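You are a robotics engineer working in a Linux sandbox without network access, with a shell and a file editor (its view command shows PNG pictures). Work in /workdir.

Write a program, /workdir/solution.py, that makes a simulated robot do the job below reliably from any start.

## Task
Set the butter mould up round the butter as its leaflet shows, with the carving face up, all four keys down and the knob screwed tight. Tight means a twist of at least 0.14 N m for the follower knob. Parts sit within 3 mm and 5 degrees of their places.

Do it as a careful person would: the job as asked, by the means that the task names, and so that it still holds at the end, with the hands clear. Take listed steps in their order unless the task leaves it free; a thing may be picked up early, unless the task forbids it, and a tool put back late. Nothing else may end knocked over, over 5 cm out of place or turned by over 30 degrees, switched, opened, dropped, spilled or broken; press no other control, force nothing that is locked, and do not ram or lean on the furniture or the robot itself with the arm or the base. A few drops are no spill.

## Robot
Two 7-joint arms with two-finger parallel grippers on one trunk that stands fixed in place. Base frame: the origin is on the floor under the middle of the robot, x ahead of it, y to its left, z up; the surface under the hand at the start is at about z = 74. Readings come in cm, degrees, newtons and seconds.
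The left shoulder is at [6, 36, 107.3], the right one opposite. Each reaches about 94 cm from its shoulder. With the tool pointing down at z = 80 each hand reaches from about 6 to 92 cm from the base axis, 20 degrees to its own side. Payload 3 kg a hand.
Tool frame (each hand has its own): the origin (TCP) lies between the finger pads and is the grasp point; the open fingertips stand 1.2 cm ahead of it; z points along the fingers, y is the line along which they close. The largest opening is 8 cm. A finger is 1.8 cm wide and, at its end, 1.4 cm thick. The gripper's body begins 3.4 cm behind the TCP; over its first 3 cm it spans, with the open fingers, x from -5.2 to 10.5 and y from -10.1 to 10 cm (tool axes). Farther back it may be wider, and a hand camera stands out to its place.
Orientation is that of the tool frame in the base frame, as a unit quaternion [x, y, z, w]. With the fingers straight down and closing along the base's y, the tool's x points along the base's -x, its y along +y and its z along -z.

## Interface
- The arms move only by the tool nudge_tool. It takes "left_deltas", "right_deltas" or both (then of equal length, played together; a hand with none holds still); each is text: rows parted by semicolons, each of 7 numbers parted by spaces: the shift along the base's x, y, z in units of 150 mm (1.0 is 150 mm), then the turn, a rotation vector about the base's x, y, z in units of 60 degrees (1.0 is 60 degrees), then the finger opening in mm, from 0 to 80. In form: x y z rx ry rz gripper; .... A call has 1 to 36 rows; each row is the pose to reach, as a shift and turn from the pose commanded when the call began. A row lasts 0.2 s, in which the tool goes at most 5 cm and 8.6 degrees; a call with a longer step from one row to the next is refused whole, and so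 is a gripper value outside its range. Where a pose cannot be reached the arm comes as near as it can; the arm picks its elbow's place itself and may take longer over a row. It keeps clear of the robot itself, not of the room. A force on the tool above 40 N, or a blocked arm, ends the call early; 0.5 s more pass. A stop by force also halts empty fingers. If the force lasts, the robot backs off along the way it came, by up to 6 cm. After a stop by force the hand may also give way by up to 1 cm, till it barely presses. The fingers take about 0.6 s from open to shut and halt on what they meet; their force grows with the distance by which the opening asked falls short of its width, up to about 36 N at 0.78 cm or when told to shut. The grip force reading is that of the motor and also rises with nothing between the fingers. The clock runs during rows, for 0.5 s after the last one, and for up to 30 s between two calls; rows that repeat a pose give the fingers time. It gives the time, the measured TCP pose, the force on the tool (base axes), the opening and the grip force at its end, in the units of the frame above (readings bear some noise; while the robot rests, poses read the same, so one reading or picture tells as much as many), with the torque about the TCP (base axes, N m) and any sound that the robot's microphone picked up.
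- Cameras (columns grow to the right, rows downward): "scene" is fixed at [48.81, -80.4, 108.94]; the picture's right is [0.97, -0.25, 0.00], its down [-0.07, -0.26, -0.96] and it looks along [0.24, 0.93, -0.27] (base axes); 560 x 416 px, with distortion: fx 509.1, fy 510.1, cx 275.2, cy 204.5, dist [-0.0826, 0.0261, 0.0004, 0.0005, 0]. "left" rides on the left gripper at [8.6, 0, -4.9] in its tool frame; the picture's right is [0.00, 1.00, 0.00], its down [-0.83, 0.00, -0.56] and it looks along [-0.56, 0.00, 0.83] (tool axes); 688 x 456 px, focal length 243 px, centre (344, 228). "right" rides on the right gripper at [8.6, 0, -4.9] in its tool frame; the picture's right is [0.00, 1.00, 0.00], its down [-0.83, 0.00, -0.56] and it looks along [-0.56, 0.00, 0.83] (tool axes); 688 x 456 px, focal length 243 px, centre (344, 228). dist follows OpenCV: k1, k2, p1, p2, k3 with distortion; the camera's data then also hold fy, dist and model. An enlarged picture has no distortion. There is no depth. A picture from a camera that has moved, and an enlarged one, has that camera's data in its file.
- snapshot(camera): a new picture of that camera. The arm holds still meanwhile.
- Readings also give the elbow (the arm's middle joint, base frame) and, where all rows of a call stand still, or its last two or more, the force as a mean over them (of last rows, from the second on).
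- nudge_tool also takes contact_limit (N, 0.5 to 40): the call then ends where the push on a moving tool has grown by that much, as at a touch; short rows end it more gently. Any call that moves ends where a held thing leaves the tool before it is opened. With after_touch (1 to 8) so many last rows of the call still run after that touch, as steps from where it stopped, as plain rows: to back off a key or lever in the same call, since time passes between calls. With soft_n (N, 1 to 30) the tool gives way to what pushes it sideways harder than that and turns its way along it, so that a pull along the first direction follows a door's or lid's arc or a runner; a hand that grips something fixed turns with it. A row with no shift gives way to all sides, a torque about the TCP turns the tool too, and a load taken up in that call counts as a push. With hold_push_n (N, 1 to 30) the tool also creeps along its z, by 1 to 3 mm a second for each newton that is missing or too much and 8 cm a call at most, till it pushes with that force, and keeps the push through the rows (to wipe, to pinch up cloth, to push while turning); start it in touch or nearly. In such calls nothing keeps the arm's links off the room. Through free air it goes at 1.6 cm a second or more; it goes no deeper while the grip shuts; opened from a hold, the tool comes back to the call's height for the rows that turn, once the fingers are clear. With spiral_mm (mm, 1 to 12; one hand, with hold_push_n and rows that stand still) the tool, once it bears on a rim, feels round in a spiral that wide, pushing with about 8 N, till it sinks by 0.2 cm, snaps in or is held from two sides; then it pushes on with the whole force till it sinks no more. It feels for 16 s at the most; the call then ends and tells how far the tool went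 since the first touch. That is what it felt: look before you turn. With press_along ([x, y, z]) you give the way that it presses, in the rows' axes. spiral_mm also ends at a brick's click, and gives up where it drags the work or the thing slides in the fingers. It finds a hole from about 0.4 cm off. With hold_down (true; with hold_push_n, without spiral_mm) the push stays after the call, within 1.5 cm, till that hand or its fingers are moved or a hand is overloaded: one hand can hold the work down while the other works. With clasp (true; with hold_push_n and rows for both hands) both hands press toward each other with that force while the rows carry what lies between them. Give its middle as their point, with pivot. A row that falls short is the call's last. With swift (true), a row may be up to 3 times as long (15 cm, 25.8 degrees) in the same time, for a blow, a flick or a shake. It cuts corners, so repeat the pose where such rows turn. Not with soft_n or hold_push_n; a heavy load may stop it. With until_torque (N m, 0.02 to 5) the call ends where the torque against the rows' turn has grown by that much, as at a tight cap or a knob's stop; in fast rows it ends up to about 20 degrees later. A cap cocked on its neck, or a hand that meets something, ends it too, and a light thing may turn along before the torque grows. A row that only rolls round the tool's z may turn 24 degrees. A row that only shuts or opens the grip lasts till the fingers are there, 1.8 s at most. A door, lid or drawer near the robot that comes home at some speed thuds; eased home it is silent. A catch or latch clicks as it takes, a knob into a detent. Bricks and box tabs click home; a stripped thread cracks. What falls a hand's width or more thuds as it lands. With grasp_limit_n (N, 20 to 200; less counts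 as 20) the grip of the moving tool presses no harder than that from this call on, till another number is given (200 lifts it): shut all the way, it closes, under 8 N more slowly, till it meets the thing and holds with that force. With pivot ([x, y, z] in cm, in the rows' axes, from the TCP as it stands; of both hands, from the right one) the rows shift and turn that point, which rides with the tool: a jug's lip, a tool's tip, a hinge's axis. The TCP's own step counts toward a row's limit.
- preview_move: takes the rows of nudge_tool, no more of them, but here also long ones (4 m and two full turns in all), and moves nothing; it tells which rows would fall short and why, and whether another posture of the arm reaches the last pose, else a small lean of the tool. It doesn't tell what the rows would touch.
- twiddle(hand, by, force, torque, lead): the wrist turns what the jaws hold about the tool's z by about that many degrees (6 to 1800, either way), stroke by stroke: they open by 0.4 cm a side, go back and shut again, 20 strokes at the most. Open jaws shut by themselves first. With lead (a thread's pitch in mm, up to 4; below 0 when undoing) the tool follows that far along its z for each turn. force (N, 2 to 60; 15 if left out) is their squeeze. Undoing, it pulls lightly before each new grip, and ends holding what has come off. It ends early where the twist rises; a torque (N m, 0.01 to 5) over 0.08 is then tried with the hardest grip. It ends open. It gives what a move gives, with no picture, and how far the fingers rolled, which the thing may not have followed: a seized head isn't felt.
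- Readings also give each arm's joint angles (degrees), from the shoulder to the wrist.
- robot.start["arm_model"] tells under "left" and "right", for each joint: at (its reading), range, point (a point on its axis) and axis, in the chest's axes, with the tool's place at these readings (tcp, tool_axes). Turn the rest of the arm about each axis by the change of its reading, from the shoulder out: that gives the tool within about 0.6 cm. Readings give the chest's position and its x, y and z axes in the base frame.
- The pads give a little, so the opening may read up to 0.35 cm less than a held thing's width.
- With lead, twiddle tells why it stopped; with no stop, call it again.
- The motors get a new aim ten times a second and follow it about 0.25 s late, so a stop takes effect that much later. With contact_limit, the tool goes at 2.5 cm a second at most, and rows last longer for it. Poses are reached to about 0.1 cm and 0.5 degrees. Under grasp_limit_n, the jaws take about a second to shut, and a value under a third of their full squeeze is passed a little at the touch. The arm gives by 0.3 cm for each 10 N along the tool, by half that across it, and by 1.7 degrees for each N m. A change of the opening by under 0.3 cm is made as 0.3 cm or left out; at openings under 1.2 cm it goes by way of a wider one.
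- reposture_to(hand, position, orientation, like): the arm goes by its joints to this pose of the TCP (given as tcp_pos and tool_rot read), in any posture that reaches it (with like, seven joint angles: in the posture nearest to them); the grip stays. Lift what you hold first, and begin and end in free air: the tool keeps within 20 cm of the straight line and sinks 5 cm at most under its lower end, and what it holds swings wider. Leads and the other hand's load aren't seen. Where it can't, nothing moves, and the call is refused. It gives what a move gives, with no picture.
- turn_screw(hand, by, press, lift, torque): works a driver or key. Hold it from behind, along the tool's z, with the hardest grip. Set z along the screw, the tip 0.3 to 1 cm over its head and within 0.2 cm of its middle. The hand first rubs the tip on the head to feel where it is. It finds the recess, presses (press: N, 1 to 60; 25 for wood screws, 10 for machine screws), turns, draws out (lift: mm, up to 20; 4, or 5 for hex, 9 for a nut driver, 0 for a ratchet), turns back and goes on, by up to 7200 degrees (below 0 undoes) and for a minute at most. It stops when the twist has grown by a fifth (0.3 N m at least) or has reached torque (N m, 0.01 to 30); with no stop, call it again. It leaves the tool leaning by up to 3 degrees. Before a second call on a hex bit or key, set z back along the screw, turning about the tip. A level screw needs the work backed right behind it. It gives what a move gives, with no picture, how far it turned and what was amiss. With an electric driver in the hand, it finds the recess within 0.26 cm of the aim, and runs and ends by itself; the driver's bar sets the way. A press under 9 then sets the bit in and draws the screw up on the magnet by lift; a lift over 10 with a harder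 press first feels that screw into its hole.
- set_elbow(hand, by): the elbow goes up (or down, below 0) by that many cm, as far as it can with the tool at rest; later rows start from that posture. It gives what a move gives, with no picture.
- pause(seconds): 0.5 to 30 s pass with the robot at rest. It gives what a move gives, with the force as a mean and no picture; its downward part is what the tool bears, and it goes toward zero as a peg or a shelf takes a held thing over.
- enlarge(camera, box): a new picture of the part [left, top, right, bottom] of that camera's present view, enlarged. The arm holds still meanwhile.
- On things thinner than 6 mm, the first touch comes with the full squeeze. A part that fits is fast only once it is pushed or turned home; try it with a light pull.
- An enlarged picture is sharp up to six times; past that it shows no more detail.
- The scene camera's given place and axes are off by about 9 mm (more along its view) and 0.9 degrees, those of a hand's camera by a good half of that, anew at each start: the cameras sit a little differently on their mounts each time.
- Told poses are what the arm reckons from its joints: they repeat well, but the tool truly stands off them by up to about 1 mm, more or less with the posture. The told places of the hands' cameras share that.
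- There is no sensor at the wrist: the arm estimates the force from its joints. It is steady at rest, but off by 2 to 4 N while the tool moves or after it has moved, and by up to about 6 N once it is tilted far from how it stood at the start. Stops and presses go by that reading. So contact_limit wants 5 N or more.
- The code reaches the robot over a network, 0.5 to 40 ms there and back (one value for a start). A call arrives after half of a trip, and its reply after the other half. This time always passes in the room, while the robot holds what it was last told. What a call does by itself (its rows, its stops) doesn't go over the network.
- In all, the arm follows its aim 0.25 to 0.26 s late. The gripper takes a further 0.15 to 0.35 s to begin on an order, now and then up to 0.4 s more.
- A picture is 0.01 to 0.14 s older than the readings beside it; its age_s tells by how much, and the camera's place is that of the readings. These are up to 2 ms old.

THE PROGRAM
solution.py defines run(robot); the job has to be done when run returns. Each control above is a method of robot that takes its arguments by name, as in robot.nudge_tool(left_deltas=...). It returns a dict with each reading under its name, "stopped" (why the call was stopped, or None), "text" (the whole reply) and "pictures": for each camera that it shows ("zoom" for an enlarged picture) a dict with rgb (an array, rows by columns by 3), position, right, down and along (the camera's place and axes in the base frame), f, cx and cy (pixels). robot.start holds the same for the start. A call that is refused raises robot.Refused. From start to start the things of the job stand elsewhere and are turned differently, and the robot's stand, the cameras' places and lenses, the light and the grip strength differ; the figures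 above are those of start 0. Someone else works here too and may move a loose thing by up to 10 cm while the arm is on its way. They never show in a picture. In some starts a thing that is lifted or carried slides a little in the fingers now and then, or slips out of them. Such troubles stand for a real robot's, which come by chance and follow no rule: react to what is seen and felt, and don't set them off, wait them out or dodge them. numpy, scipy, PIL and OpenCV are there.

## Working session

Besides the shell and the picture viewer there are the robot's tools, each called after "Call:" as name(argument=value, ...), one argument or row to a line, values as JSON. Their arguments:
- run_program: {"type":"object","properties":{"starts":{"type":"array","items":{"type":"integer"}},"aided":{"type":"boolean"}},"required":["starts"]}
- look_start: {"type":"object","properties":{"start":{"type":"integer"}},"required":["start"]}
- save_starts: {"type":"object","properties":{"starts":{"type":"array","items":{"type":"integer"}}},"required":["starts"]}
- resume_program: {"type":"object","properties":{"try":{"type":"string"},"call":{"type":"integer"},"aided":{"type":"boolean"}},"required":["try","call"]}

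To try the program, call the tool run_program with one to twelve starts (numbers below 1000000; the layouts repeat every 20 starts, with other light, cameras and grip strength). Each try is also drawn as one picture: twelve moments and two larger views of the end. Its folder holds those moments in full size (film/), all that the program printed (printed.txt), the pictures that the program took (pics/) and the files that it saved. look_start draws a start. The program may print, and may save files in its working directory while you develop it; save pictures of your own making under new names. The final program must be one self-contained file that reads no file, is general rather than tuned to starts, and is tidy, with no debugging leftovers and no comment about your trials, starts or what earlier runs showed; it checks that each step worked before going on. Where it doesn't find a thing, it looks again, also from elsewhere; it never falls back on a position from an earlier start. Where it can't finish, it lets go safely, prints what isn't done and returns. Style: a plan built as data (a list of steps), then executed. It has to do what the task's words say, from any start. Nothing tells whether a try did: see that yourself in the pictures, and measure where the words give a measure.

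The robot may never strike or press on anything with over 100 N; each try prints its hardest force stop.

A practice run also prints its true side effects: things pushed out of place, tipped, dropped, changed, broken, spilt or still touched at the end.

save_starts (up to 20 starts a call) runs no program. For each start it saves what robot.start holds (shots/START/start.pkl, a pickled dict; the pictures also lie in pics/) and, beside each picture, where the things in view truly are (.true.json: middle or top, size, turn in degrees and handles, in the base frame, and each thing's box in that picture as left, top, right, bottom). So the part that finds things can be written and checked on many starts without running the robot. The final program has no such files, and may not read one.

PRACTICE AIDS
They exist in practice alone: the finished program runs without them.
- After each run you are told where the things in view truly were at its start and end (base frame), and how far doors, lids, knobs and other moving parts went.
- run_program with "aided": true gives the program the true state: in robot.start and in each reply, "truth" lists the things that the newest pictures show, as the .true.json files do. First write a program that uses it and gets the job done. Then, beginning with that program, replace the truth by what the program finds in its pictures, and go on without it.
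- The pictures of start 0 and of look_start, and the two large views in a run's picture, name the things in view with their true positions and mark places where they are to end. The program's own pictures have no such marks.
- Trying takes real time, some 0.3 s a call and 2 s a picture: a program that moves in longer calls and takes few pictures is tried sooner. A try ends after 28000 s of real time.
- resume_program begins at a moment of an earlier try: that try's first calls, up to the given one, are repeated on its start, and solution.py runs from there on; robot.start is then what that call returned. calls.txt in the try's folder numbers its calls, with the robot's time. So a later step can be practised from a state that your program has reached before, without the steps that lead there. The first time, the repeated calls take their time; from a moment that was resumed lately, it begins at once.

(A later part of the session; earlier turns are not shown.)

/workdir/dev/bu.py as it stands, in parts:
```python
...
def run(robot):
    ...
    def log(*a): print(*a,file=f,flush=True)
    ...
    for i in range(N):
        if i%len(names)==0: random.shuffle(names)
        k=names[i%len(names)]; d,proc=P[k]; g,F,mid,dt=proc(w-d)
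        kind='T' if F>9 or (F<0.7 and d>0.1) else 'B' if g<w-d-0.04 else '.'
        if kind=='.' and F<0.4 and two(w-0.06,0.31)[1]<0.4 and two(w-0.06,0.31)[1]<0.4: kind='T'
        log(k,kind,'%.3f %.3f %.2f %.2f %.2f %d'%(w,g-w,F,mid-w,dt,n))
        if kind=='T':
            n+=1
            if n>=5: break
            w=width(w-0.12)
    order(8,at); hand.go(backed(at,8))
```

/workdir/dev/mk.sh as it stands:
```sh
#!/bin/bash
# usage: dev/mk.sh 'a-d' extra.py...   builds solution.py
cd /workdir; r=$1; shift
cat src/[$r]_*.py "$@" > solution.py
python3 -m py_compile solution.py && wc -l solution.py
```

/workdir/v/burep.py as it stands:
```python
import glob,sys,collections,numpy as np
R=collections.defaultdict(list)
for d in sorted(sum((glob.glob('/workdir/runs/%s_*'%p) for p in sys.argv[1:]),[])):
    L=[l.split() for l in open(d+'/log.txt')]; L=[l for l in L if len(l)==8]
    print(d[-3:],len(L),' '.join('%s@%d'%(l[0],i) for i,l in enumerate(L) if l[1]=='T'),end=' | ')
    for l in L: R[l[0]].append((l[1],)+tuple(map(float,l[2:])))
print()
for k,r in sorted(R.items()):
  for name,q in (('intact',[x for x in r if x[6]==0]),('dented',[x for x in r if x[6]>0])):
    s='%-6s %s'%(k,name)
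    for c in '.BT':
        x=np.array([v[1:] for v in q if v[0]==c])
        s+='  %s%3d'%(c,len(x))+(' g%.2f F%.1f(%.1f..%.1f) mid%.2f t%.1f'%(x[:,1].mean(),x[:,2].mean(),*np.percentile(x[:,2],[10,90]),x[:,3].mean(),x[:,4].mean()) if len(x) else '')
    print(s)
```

```bash
cd /workdir && python3 v/burep.py 077 && python3 v/burep3.py 077; for s in 188 203 204 205 183; do echo $s; awk '$8==0{printf "%s%s(%s) ",$1,$2,$5}' runs/077_start$s/log.txt | tail -c 700; echo; done
```

```text
183 69 d27@4 d20@13 d22@23 d24@51 d24@68 | 185 98 d22@28 d20@32 d20@43 d20@95 d22@97 | 188 160 d22@44 d20@67 d24@73 d20@98 | 203 107 d20@71 d22@85 d20@90 d24@101 d20@106 | 204 50 d20@0 d22@10 d22@28 d22@37 d27@49 | 205 62 d20@8 d27@26 d22@43 d24@57 d22@61 | 206 140 d22@29 d20@77 d22@89 d24@102 d20@139 | 213 91 d20@1 d24@11 d22@17 d24@50 d20@90 | 
d20    intact  . 22 g-0.17 F3.0(2.2..4.3) mid-0.14 t2.8  B 23 g-0.26 F5.5(4.8..6.3) mid-0.19 t2.8  T  4 g-0.19 F0.1(0.0..0.1) mid-0.21 t2.8
d20    dented  .111 g-0.17 F3.2(1.3..5.7) mid-0.13 t2.8  B 23 g-0.28 F5.4(4.2..6.7) mid-0.20 t2.8  T 11 g-0.19 F0.2(0.0..0.6) mid-0.22 t2.8
d22    intact  . 36 g-0.19 F3.5(2.7..5.0) mid-0.16 t2.8  B 10 g-0.28 F5.8(5.0..6.6) mid-0.11 t2.8  T  3 g-0.26 F3.2(0.0..7.7) mid-0.29 t2.7
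d22    dented  .125 g-0.18 F3.3(1.4..5.2) mid-0.13 t2.8  B 12 g-0.32 F5.0(4.2..5.7) mid-0.24 t2.8  T 10 g-0.21 F1.3(0.0..1.7) mid-0.23 t2.7
d24    intact  . 46 g-0.19 F3.7(2.9..5.2) mid-0.14 t2.8  B  0  T  0
d24    dented  .128 g-0.19 F3.7(1.6..5.8) mid-0.17 t2.8  B 12 g-0.32 F5.9(5.3..6.6) mid-0.20 t2.8  T  8 g-0.26 F4.6(0.1..15.2) mid-0.24 t2.8
d27    intact  . 45 g-0.21 F4.1(3.3..5.7) mid-0.19 t2.8  B  3 g-0.32 F7.2(7.0..7.4) mid-0.18 t2.7  T  1 g-0.22 F0.5(0.5..0.5) mid-0.29 t2.8
d27    dented  .134 g-0.20 F4.1(2.2..6.2) mid-0.17 t2.8  B  8 g-0.33 F5.6(5.1..6.2) mid-0.19 t2.7  T  2 g-0.21 F0.2(0.0..0.3) mid-0.20 t2.8
20-26
    intact
26-31
    intact
31-35 F0.0:14/8/0 F2.0:12/1/2 F2.4:17/1/2 F2.8:5/0/0 F3.1:6/0/1 F3.4:10/0/1 F3.8:9/0/1 F4.3:22/0/2 F5.0:16/0/1
    intact d0.20 F2.6:2/1/1 d0.22 F2.8:3/0/0 d0.24 F2.8:3/0/0 d0.27 F3.4:3/0/1
35-39 F0.0:6/2/0 F2.0:9/4/2 F2.4:6/0/1 F2.8:3/0/0 F3.1:13/2/1
    intact
39-50 F0.0:70/9/2 F2.0:7/6/0 F2.4:50/21/1 F2.8:11/13/3 F3.1:30/3/0 F3.4:65/5/3 F3.8:119/9/6 F4.3:80/7/4 F5.0:65/0/3
    intact d0.20 F2.9:20/22/1 d0.22 F3.5:33/10/3 d0.24 F3.7:43/0/0 d0.27 F4.1:41/3/0
188
d22B(6.25) d24.(2.45) d27.(3.30) d20.(2.15) d27.(2.90) d22.(2.65) d24.(3.55) d20.(2.10) d24.(3.35) d20.(2.20) d22.(3.25) d27.(4.25) d27.(4.25) d22.(2.55) d24.(3.10) d20B(6.20) d22B(4.65) d24.(3.35) d27.(3.55) d20.(2.75) d27.(3.30) d20.(2.15) d22.(3.15) d24.(3.55) d24.(4.10) d20.(2.75) d27.(2.95) d22B(5.00) d27.(2.95) d22B(5.35) d24.(3.85) d20.(2.90) d22.(3.00) d20.(2.30) d24.(2.80) d27.(3.45) d22B(8.55) d27.(3.40) d20B(5.50) d24.(3.75) d22B(6.35) d24.(4.10) d20.(2.50) d27.(3.50) d22T(0.05) 
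203
(5.10) d24.(3.45) d27.(3.40) d22.(2.75) d20B(5.00) d27.(4.65) d24.(3.20) d22.(3.10) d20B(5.05) d27.(3.30) d24.(5.70) d22.(3.15) d27.(3.70) d22B(5.40) d20B(5.45) d24.(3.30) d27.(3.75) d20.(2.45) d24.(3.00) d22.(3.45) d24.(5.85) d27.(3.15) d22.(4.10) d20.(2.50) d22.(3.10) d20B(5.00) d24.(3.00) d27.(3.55) d20.(2.60) d27B(7.50) d22.(2.60) d24.(3.25) d22.(4.30) d24.(5.55) d20B(5.20) d27.(5.75) d22.(3.55) d24.(3.45) d20B(8.75) d27.(6.00) d20B(5.00) d22.(3.60) d27.(3.50) d24.(3.65) d24.(4.20) d27.(4.25) d20.(2.85) d22.(2.80) d27B(7.00) d22.(2.90) d24.(3.10) d20B(5.25) d20B(4.60) d22.(3.40) d27.(3.60) d24.(3.55) d20B(6.55) d27.(4.30) d24.(3.55) d22B(5.40) d24.(3.20) d27.(4.05) d22B(5.35) d20T(0.00) 
204
d20T(0.05) 
205
d27.(3.30) d20B(5.55) d24.(2.90) d22.(3.10) d22.(3.05) d24.(2.70) d20.(2.20) d27.(3.40) d20T(0.10) 
183
d22.(2.60) d24.(2.20) d20.(4.15) d27.(3.55) d27T(0.50) 
```

```bash
cd /workdir && cat dev/hooks.py | head -120; grep -n "strength\|grip_gently" src/*.py
```

```text
# ======== dev hooks
import pickle, time, functools, traceback, copy
np.set_printoptions(precision=2,suppress=True,linewidth=200)
KIND={'mould sole':'sole','mould end':'end','mould side':'side','mould key':'key','carved print plate':'plate','butter block':'butter','mould follower':'follower','follower knob':'knob','mould rack':'rack','mould parts board':'board','mould leaflet':'leaflet'}
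_f=open('log.txt','w'); _p=open('log.pkl','wb'); G={'job':None,'n':0,'depth':0,'calls':0,'truth':None,'view':None}
def log(*a): print(' '*G['depth'],*a,file=_f,flush=True)
def fmt(a):
    if isinstance(a,Thing): return '%s@%s/%.0f/t%.0f'%(a.kind,a.centre,yaw_of(a.T),tilt_of(a.T))
    if isinstance(a,Hand): return a.name
    if isinstance(a,Grasp): return 'G(p%s z%s y%s w%.1f r%d o%s)'%(a.T[:3,3],a.T[:3,2],a.T[:3,1],a.width,a.roll,a.opening)
    if isinstance(a,View): return 'v%d'%a.n
    if isinstance(a,(float,np.floating)): return '%.2f'%a
    if isinstance(a,np.ndarray): return str(a[:3,3] if a.shape==(4,4) else a)
    if isinstance(a,(list,tuple)): return '['+','.join(map(fmt,a[:3]))+']'
    if isinstance(a,(str,int,bool,np.bool_)) or a is None: return str(a)
    return '.'
def trace(cls,name,pre=False,post=None):
    f=getattr(cls,name)
    @functools.wraps(f)
    def g(self,*a,**k):
        if pre: log('>',name,*map(fmt,a),'call',G['calls'],'t',G['job'].hands[0].readings['t']); G['depth']+=1
        t0=time.process_time()
        try: r=f(self,*a,**k)
        except Trouble as e:
            if not getattr(e,'seen',0): log('!!',name,e); e.seen=1
            raise
        finally: G['depth']-=pre
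        dt=time.process_time()-t0
        if post: log(name,post(self,a,r),'(%.0fs)'%dt if dt>3 else '')
        return r
    setattr(cls,name,g)
def vs_truth(t):
    c=[np.array(x['centre']) for x in (G['truth'] or []) if KIND.get(x['name'])==t.kind]
    return 'true%+s'%(min(c,key=lambda q:size(q-t.centre))-t.centre) if c else ''
_fit=fit
def fit(views,priors,others=(),*a,**k):
    before={t:t.T for t in priors}; r=_fit(views,priors,others,*a,**k); G['support']=r; G['step']={t:step_between(before[t],t.T) for t in priors}; return r
def sup(): return ' '.join('%s %.0f/%.0f'%(t.kind[:3],*s) for t,s in G['support'].items() if s[1]>0)
def flush_view():
    if G['view']:
        d=G['view']; d['after']=[(t.kind,t.T) for t in G['job'].things]; pickle.dump(d,_p); _p.flush(); G['view']=None
_view=Hand.view
def view(self,other,points=None):
    flush_view(); aim=self.aim; v=_view(self,other,points); G['aimerr']=step_between(aim,self.aim); v.n=G['n']; G['n']+=1
    G['view']=dict(tag=v.n,hand=self.name,told=v.told,f=v.f,middle=v.middle,rgb=cv2.imencode('.png',v.rgb)[1],tool=self.tool,gap=self.gap,otool=other.tool,ogap=other.gap,mount=self.mount.error.copy(),before=[(t.kind,t.T) for t in G['job'].things],truth=G['truth'],held=self.held and G['job'].things.index(self.held))
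    return v
Hand.view=view
_take=Hand.take_in
def take_in(self,reply):
    if not reply: return _take(self,reply)
    flush_view(); r=_take(self,reply); n=self.name
    extra=[l.replace('the force on the tool changed by as much as was asked','touch').split('; the commanded')[0][:200] for l in r['text'].split('\n') if not l.startswith(('left_','right_','t:','chest','left joints','right joints','stops so far','fingers rolled','strokes'))]
    extra=[e for e in extra if not e.startswith('stops')]
    if extra or G.get('verbose'): log('   *',n,self.tool[:3,3],'F',r[n+'_ft_force'],'gap',self.gap,r[n+'_grip_force'],extra)
    return r
Hand.take_in=take_in
class Spy:
    def __init__(s,r): s.r=r; s.start=r.start; s.Refused=r.Refused
    def __getattr__(s,name):
        def call(**k):
            G['calls']+=1; G['last']=name; r=getattr(s.r,name)(**k)
            if r.get('truth'): G['truth']=r['truth']
            return r
        return call
_init=Job.__init__
def init(self,robot): G['job']=self; _init(self,robot)
Job.__init__=init
for n in("hang_on_tenons","slide_home","fit_part","survey","bring_sole_near","relocate","draw_nearer","drag","pass_on","put_down","screw_down","recover","inspect","stand_clear"):
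    if hasattr(Job,n): trace(Job,n,True)
trace(Job,'best_in',post=lambda s,a,r:'%s %.2f %s'%(a[1].kind,r[0],fmt(r[1])))
trace(Job,'calibrate',post=lambda s,a,r:'%s %s %s'%(a[0].name,a[0].mount.error,sup()))
trace(Job,'confirm',post=lambda s,a,r:'%s %s %s step%s %s %s'%(fmt(a[0]),r,fmt(a[1]),list(G['step'].values())[0],sup(),vs_truth(a[1])))
trace(Job,'measure_hold',post=lambda s,a,r:'%s tcp%s lean%s %s %s'%(fmt(a[1]),inv(a[0].hold)[:3,3],inv(a[0].hold)[:3,2],sup(),vs_truth(a[0].held)))
_bring=Job.target
def target(s,k,n): G['target']=_bring(s,k,n); return G['target']
Job.target=target
def off(s,part):
    t=G['target']; return step_between(t.place,turned_like(inv(t.base.T)@part.T,t.place))
trace(Job,'measure',post=lambda s,a,r:'off%s F%s ae%s'%(off(s,a[0].held),a[0].force,G['aimerr'][:3]))
trace(Job,'choose_pick',post=lambda s,a,r:'%s %s J%s'%(fmt(a[0]),fmt(r),r[0] and np.array(r[0].posture(r[1].tool(a[0].T)))))
trace(Job,'examine',post=lambda s,a,r:'%s %s %s %s'%(fmt(r),fmt(a[0]),sup(),vs_truth(a[0])))
trace(Job,"press_down",True,post=lambda s,a,r:fmt(r))
trace(Job,'free_slide',post=lambda s,a,r:fmt(r))
trace(Job,'misfit',post=lambda s,a,r:'%s %.2f %s %s %s'%(fmt(a[0]),r,list(G['step'].values())[0],sup(),vs_truth(a[1])))
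_gg=Hand.grip_gently; _sq=Hand.squeeze
def sq(s,o):
    F=_sq(s,o); G['soft'].append('%.2f>%.2f/%.1f'%(o,s.gap,np.mean(F))); return F
Hand.squeeze=sq
def gg(s,w,st):
    G['soft']=[]
    try: _gg(s,w,st)
    finally:
        a=G['soft']; G['soft']=None
        log('closings %.0fN n%d'%(st,len(a)),*a[::-1])
Hand.grip_gently=gg
_grip=Hand.grip
def grip(s,o,**k):
    _grip(s,o,**k)
    if G.get('soft') is None: log('grip %s %.2f gap %.2f N %.1f'%(s.name,s.opening,s.gap,s.grip_force))
Hand.grip=grip
#trace(Hand,'grip',post=lambda s,a,r:'%s %.2f gap %.2f N %.1f'%(s.name,s.opening,s.gap,s.readings[s.name+'_grip_force']))
_run=run
def run(robot):
    try: _run(Spy(robot))
    except Exception as e:
        log(traceback.format_exc()); print('EXC',repr(e)[:200])
    flush_view(); log('end, calls',G['calls'],'cpu %.0f'%time.process_time())
src/c_vision.py:65:    def edge_strength(self, pixels, normals, reach):
src/c_vision.py:75:        strength = np.linalg.norm(contrast((colours[:, 2:] - colours[:, :-2]) / level), axis=-1)
src/c_vision.py:76:        return offsets[1:-1], strength, strength * level.mean(-1) * (colours[:, 1:-1].mean(-1) + 1) ** (GAMMA - 1)
src/c_vision.py:90:    offsets, strength, steepness = view.edge_strength(pixels, normals, min(40, np.ceil(2.5 * sigma.max())))
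src/c_vision.py:91:    before, here, after = strength[:, :-2], strength[:, 1:-1], strength[:, 2:]
src/d_arm.py:176:    def grip_gently(self, width, strength):
src/d_arm.py:182:        weak, least = strength < WEAK_JAWS_N, width - 0.52
src/d_arm.py:183:        opening, enough = (width - 0.22, SOFT_GRIP_N) if weak else (width + 0.06, min(SOFT_GRIP_N, 0.12 * strength))
src/g_job.py:25:        self.strength, self.out_of_grasp, self.blocked = 30.0, collections.Counter(), []
src/g_job.py:199:            hand.grip_gently(grasp.width, self.strength)
src/g_job.py:206:            self.strength = hand.grip_force
```

```bash
cd /workdir && for f in runs/0[67]*/log.txt; do grep -h "closings" $f | head -2 | sed "s#^#${f:5:12} #" | awk '{n=NF; printf "%s %s %s %s ... ", $1,$2,$3,$4; for(i=(n>9?n-4:5);i<=n;i++) printf "%s ",$i; print ""}' | cut -c1-150; done | head -90
```

```text
063_start100 closings 27N n9 ... 5.38>5.41/0.0 5.40>5.41/0.1 5.42>5.41/0.0 5.44>5.41/0.1 5.46>5.41/0.2 
063_start101 closings 34N n9 ... 5.38>5.41/0.9 5.40>5.38/0.5 5.42>5.46/0.1 5.44>5.41/0.1 5.46>5.51/0.0 
063_start103 closings 29N n13 ... 5.38>5.38/1.0 5.40>5.43/0.1 5.42>5.43/0.1 5.44>5.43/0.1 5.46>5.43/0.0 
063_start104 closings 32N n8 ... 5.38>5.39/1.8 5.40>5.42/0.1 5.42>5.42/0.1 5.44>5.42/0.1 5.46>5.48/0.1 
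063_start105 closings 31N n12 ... 5.38>5.42/0.1 5.40>5.42/0.0 5.42>5.42/0.0 5.44>5.42/0.5 5.46>5.49/0.1 
063_start42/ closings 22N n2 ... 5.03>5.12/3.0 5.18>5.19/1.6 
064_start106 closings 43N n9 ... 5.40>5.40/0.1 5.42>5.40/0.3 5.42>5.40/1.5 5.44>5.47/0.0 5.46>5.45/0.1 
064_start110 closings 31N n9 ... 5.40>5.42/0.2 5.40>5.40/1.3 5.42>5.45/0.1 5.44>5.45/0.1 5.46>5.45/0.0 
064_start121 closings 26N n10 ... 5.38>5.42/1.5 5.40>5.44/0.0 5.42>5.44/0.0 5.44>5.44/0.1 5.46>5.44/0.0 
065_start113 closings 24N n1 ... 5.18>5.21/3.7 
065_start115 closings 29N n2 ... 5.46>5.36/3.5 5.46>5.47/1.9 
065_start115 closings 29N n14 ... 5.38>5.40/0.5 5.40>5.36/0.6 5.42>5.44/0.0 5.44>5.44/0.1 5.46>5.44/0.0 
065_start117 closings 39N n23 ... 5.41>5.39/0.3 5.42>5.39/1.6 5.42>5.35/1.6 5.44>5.41/0.1 5.46>5.41/0.1 
065_start118 closings 30N n14 ... 5.38>5.42/0.1 5.40>5.40/0.1 5.42>5.40/0.4 5.44>5.48/0.1 5.46>5.48/0.0 
065_start119 closings 28N n13 ... 5.38>5.41/0.0 5.40>5.41/0.0 5.42>5.41/0.7 5.44>5.47/0.1 5.46>5.47/0.0 
065_start126 closings 24N n2 ... 5.03>5.17/4.5 5.18>5.30/1.9 
065_start128 closings 28N n11 ... 5.38>5.41/2.0 5.40>5.45/0.1 5.42>5.45/0.2 5.44>5.45/0.1 5.46>5.45/0.0 
065_start130 closings 36N n41 ... 5.40>5.40/0.5 5.42>5.47/0.1 5.44>5.40/0.3 5.46>5.40/0.0 5.46>5.40/0.8 
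065_start141 closings 26N n25 ... 5.40>5.42/0.7 5.42>5.42/0.6 5.42>5.39/1.0 5.44>5.49/0.0 5.46>5.49/0.0 
067_start146 closings 35N n21 ... 5.40>5.39/2.4 5.40>5.35/1.4 5.42>5.39/0.6 5.44>5.39/0.1 5.46>5.39/0.7 
067_start148 closings 32N n10 ... 5.38>5.38/1.7 5.40>5.42/0.0 5.42>5.42/0.1 5.44>5.42/0.0 5.46>5.42/0.0 
067_start150 closings 36N n51 ... 5.41>5.41/0.0 5.43>5.47/0.0 5.44>5.41/1.4 5.46>5.47/0.1 5.46>5.41/1.4 
067_start150 closings 36N n24 ... 5.40>5.37/0.5 5.42>5.41/0.4 5.44>5.41/0.4 5.46>5.40/0.6 5.46>5.38/0.8 
067_start153 closings 41N n55 ... 5.41>5.43/0.2 5.42>5.40/1.4 5.42>5.36/2.3 5.44>5.42/0.0 5.46>5.42/0.1 
067_start157 closings 37N n21 ... 5.41>5.40/0.5 5.42>5.40/2.8 5.42>5.33/1.3 5.44>5.40/0.1 5.46>5.40/0.0 
068_start160 closings 27N n19 ... 5.38>5.42/0.1 5.40>5.40/0.1 5.42>5.40/0.0 5.44>5.40/0.0 5.46>5.50/0.1 
068_start162 closings 41N n46 ... 5.41>5.40/0.9 5.42>5.34/1.8 5.44>5.42/0.4 5.46>5.42/0.0 5.46>5.42/1.5 
068_start165 closings 24N n1 ... 5.18>5.21/3.3 
068_start167 closings 42N n8 ... 5.40>5.41/0.1 5.40>5.41/2.1 5.42>5.46/0.1 5.44>5.47/0.0 5.46>5.47/0.0 
068_start171 closings 33N n2 ... 5.46>5.33/3.4 5.46>5.49/1.4 
068_start171 closings 33N n1 ... 5.46>5.33/3.7 
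068_start174 closings 24N n1 ... 5.18>4.88/16.0 
069_start170 closings 39N n19 ... 5.41>5.40/0.6 5.42>5.40/1.1 5.44>5.47/0.1 5.46>5.40/0.0 5.46>5.40/1.3 
069_start171 closings 33N n10 ... 5.40>5.39/0.3 5.40>5.39/1.5 5.42>5.46/0.0 5.44>5.46/0.1 5.46>5.46/0.0 
069_start173 closings 36N n23 ... 5.41>5.42/0.4 5.42>5.42/0.8 5.42>5.40/2.0 5.44>5.44/0.1 5.46>5.40/0.4 
069_start175 closings 22N n3 ... 4.96>5.03/4.5 5.03>5.11/2.6 5.18>5.19/1.5 
069_start176 closings 35N n37 ... 5.41>5.40/0.1 5.42>5.40/0.9 5.44>5.43/0.0 5.44>5.37/1.0 5.46>5.43/0.1 
069_start178 closings 38N n32 ... 5.41>5.41/0.4 5.42>5.41/0.9 5.42>5.36/1.4 5.44>5.43/0.1 5.46>5.43/0.0 
070_start161 closings 40N n22 ... 5.43>5.40/1.4 5.43>5.37/0.8 5.44>5.37/0.8 5.46>5.44/0.0 5.46>5.40/1.7 
070_start169 closings 40N n31 ... 5.41>5.41/1.1 5.42>5.39/2.5 5.44>5.41/0.4 5.46>5.41/0.4 5.46>5.41/1.9 
070_start175 closings 22N n3 ... 4.96>5.07/3.7 5.03>5.11/2.8 5.18>5.19/1.9 
070_start180 closings 24N n5 ... 4.90>4.84/3.2 4.92>4.99/2.1 4.96>4.91/1.8 5.03>5.06/1.1 5.18>5.17/0.5 
070_start182 closings 32N n9 ... 5.38>5.36/0.7 5.40>5.42/0.0 5.42>5.41/0.5 5.44>5.47/0.0 5.46>5.46/0.1 
070_start183 closings 32N n10 ... 5.40>5.40/1.1 5.42>5.40/0.6 5.42>5.40/0.9 5.44>5.47/0.0 5.46>5.47/0.0 
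070_start187 closings 35N n26 ... 5.41>5.42/1.2 5.42>5.39/2.7 5.42>5.42/1.5 5.44>5.42/0.1 5.46>5.42/0.6 
070_start194 closings 21N n2 ... 5.03>5.14/5.6 5.18>5.25/3.0 
071_start161 closings 40N n17 ... 5.41>5.40/1.3 5.42>5.40/1.2 5.44>5.48/0.0 5.46>5.40/0.2 5.46>5.40/1.0 
071_start181 closings 32N n8 ... 5.38>5.42/0.5 5.40>5.42/0.7 5.42>5.38/0.7 5.44>5.50/0.1 5.46>5.50/0.0 
071_start181 closings 32N n9 ... 5.40>5.38/0.7 5.42>5.42/0.2 5.42>5.38/1.0 5.44>5.46/0.1 5.46>5.46/0.1 
071_start184 closings 32N n14 ... 5.40>5.42/0.1 5.42>5.42/0.5 5.42>5.42/1.0 5.44>5.49/0.1 5.46>5.49/0.0 
071_start185 closings 43N n11 ... 5.40>5.41/0.2 5.40>5.41/2.0 5.42>5.38/0.4 5.44>5.47/0.0 5.46>5.47/0.5 
071_start186 closings 29N n12 ... 5.40>5.40/1.2 5.42>5.43/0.0 5.44>5.43/0.0 5.46>5.43/0.0 5.46>5.43/0.9 
071_start188 closings 42N n10 ... 5.40>5.40/0.1 5.42>5.42/0.2 5.42>5.40/1.4 5.44>5.47/0.0 5.46>5.47/0.0 
071_start190 closings 28N n12 ... 5.38>5.41/0.0 5.40>5.41/0.0 5.42>5.41/0.2 5.44>5.41/0.5 5.46>5.50/0.1 
073_start180 closings 24N n32 ... 5.38>5.41/0.1 5.40>5.41/0.1 5.42>5.41/0.1 5.44>5.41/0.2 5.46>5.50/0.4 
073_start181 closings 32N n11 ... 5.40>5.42/0.2 5.40>5.38/1.5 5.42>5.46/0.1 5.44>5.46/0.0 5.46>5.46/0.1 
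073_start188 closings 42N n25 ... 5.38>5.38/0.8 5.40>5.38/0.2 5.42>5.46/0.0 5.44>5.46/0.1 5.46>5.47/0.0 
073_start200 closings 32N n11 ... 5.38>5.39/1.9 5.40>5.42/0.0 5.42>5.42/0.1 5.44>5.42/0.0 5.46>5.49/0.1 
073_start203 closings 43N n11 ... 5.40>5.39/0.0 5.42>5.39/0.2 5.42>5.39/1.2 5.44>5.48/0.0 5.46>5.48/0.0 
073_start206 closings 41N n20 ... 5.40>5.46/0.0 5.42>5.41/0.3 5.42>5.39/2.5 5.44>5.46/0.1 5.46>5.41/0.3 
074_start188 closings 42N n31 ... 5.40>5.40/0.1 5.42>5.40/0.1 5.42>5.40/1.4 5.44>5.47/0.2 5.46>5.47/0.0 
074_start202 closings 36N n39 ... 5.40>5.36/2.5 5.42>5.39/0.1 5.44>5.39/0.3 5.44>5.39/1.7 5.46>5.42/0.1 
074_start204 closings 37N n15 ... 5.40>5.40/0.6 5.40>5.37/2.4 5.42>5.40/0.1 5.44>5.40/0.1 5.46>5.40/0.7 
074_start205 closings 34N n11 ... 5.40>5.41/0.0 5.40>5.41/1.6 5.42>5.41/0.1 5.44>5.41/0.4 5.46>5.51/0.2 
074_start207 closings 29N n9 ... 5.40>5.42/0.1 5.42>5.42/0.2 5.44>5.40/0.2 5.44>5.40/1.0 5.46>5.50/0.0 
074_start209 closings 30N n9 ... 5.38>5.38/1.4 5.40>5.45/0.1 5.42>5.45/0.0 5.44>5.45/0.0 5.46>5.45/0.3 
074_start211 closings 29N n9 ... 5.38>5.44/0.1 5.40>5.44/0.0 5.42>5.40/0.1 5.44>5.40/0.1 5.46>5.47/0.0 
074_start212 closings 43N n27 ... 5.40>5.40/1.7 5.40>5.40/1.8 5.42>5.47/0.1 5.44>5.47/0.0 5.46>5.47/0.1 
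074_start213 closings 42N n29 ... 5.41>5.45/0.4 5.42>5.45/1.4 5.42>5.41/2.0 5.44>5.48/0.3 5.46>5.48/0.7 
074_start215 closings 31N n8 ... 5.38>5.41/0.3 5.40>5.41/0.0 5.42>5.41/0.5 5.44>5.41/0.2 5.46>5.51/0.1 
```

```bash
cd /workdir && python3 - <<'E'
import glob,re
R=[]
for f in sorted(glob.glob('runs/0[67]*/log.txt')):
    for l in open(f):
        if 'closings' in l:
            p=l.split(); S=int(p[1][:-1]); c=[tuple(map(float,re.split('[>/]',x))) for x in p[3:]]
            trig=max(x[2] for x in c)>8 or c[0][0]<5.22 and S>=25
            R.append((S,len(c),c[0],trig,f[5:17]))
R.sort()
for S,n,c,t,f in R:
    if S>=25: print('%d:n%d %.2f/%.1f%s'%(S,n,c[0],c[2],' T' if t else ''),end=' | ')
E
sed -n 180,215p src/g_job.py
```

```text
26:n10 5.35/3.4 | 26:n25 5.29/5.4 | 27:n9 5.33/3.1 | 27:n19 5.30/3.1 | 28:n11 5.35/3.1 | 28:n12 5.33/3.3 | 28:n13 5.32/3.1 | 29:n2 5.46/3.5 | 29:n9 5.35/3.1 | 29:n9 5.35/3.3 | 29:n12 5.33/3.6 | 29:n13 5.34/3.5 | 29:n14 5.23/4.7 | 29:n15 5.21/3.6 T | 30:n9 5.35/3.3 | 30:n14 5.23/3.3 | 31:n8 5.35/3.3 | 31:n9 5.33/3.5 | 31:n12 5.31/3.8 | 32:n8 5.34/5.0 | 32:n8 5.35/3.4 | 32:n9 5.33/3.5 | 32:n9 5.33/3.8 | 32:n10 5.33/3.4 | 32:n10 5.35/3.6 | 32:n11 5.33/3.4 | 32:n11 5.35/3.5 | 32:n14 5.35/3.5 | 33:n1 4.26/3.4 T | 33:n1 4.26/3.3 T | 33:n1 5.46/3.6 | 33:n1 5.46/3.7 | 33:n2 5.46/3.4 | 33:n10 5.31/3.8 | 34:n9 5.33/3.7 | 34:n11 5.33/3.8 | 35:n21 5.32/3.4 | 35:n26 5.33/3.7 | 35:n37 5.28/4.1 | 36:n20 5.18/3.5 T | 36:n23 5.33/3.6 | 36:n24 5.29/4.2 | 36:n39 5.13/4.2 T | 36:n41 5.27/4.4 | 36:n51 5.26/3.0 | 37:n15 5.33/3.7 | 37:n21 5.32/4.0 | 38:n32 5.32/3.9 | 39:n19 5.34/3.5 | 39:n23 5.34/3.8 | 40:n17 5.34/3.6 | 40:n22 5.33/3.8 | 40:n31 5.32/4.1 | 41:n20 5.33/3.8 | 41:n46 5.27/4.2 | 41:n55 5.11/4.0 T | 42:n8 5.35/3.8 | 42:n10 5.33/4.0 | 42:n25 5.13/4.3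 T | 42:n29 5.12/4.1 T | 42:n31 4.95/4.0 T | 43:n9 5.33/4.2 | 43:n11 5.31/4.0 | 43:n11 5.35/4.1 | 43:n27 5.09/3.7 T |                 if self.confirm(self.view(hand, part), part, views):
                    if (is_near(grasp.tool(part.T), planned, 0.12, 1.5) or hand.reaches(grasp.tool(part.T), -0.3)
                            and opening_for(grasp, part.T, part, bodies(self.besides(part)), 0.0)):
                        return hand, grasp
                    continue
            if attempt > 1 and self.carrier(part):
                self.loosen(part)
                views = self.examine(part)
            else:
                views = self.relocate(part)
        raise Trouble(f"no grasp on the {part.kind} holds up")

    def close_on(self, hand, part, grasp):
        """Goes in, shuts the fingers and checks that the part is between them."""
        tool = grasp.tool(part.T)
        if not hand.reach_in(backed(tool, 2.5), tool):
            self.blocked.append(tool)
            raise Trouble(f"the fingers met something at the {part.kind}")
        if part.kind == "butter":
            hand.grip_gently(grasp.width, self.strength)
            if grasp.width > 5:
                part.shape = butter_shape(min(grasp.width, hand.gap + 0.1 + hand.grip_force / 40))
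        elif grasp.roll:
            hand.grip(0, grasp_limit_n=20)
        else:
            hand.grip(0, grasp_limit_n=200)
            self.strength = hand.grip_force
        if not grasp.width - (0.9 if part.kind == "butter" else 0.45) < hand.gap < max(grasp.width, grasp.span) + 0.25:
            raise Trouble(f"the fingers missed the {part.kind}")
        self.loosen(part)
        hand.held, hand.hold, hand.width, hand.jams = part, inv(hand.tool) @ part.T, grasp.width, 0

    def pick(self, part, target):
        hand, grasp = self.come_over(part, target)
        self.close_on(hand, part, grasp)
        drawn_out = shifted(hand.aim, target.way_out(part))
```

```bash
cd /workdir && cat > v/p.py <<'E'
N=140
def VARIANTS(L):
    two,direct,rows=L['two'],L['direct'],L['rows']
    return {'d25':(0.25,lambda a:direct(a,1.5)),'t25':(0.25,lambda a:two(a,0.31)),'d30':(0.30,lambda a:direct(a,1.5)),'t30':(0.30,lambda a:two(a,0.31))}
E
sed -i 's/if n>=5: break/if n>=3: break/' dev/bu.py; dev/mk.sh a-g dev/bu.py v/p.py
```

```text
2049 solution.py
```

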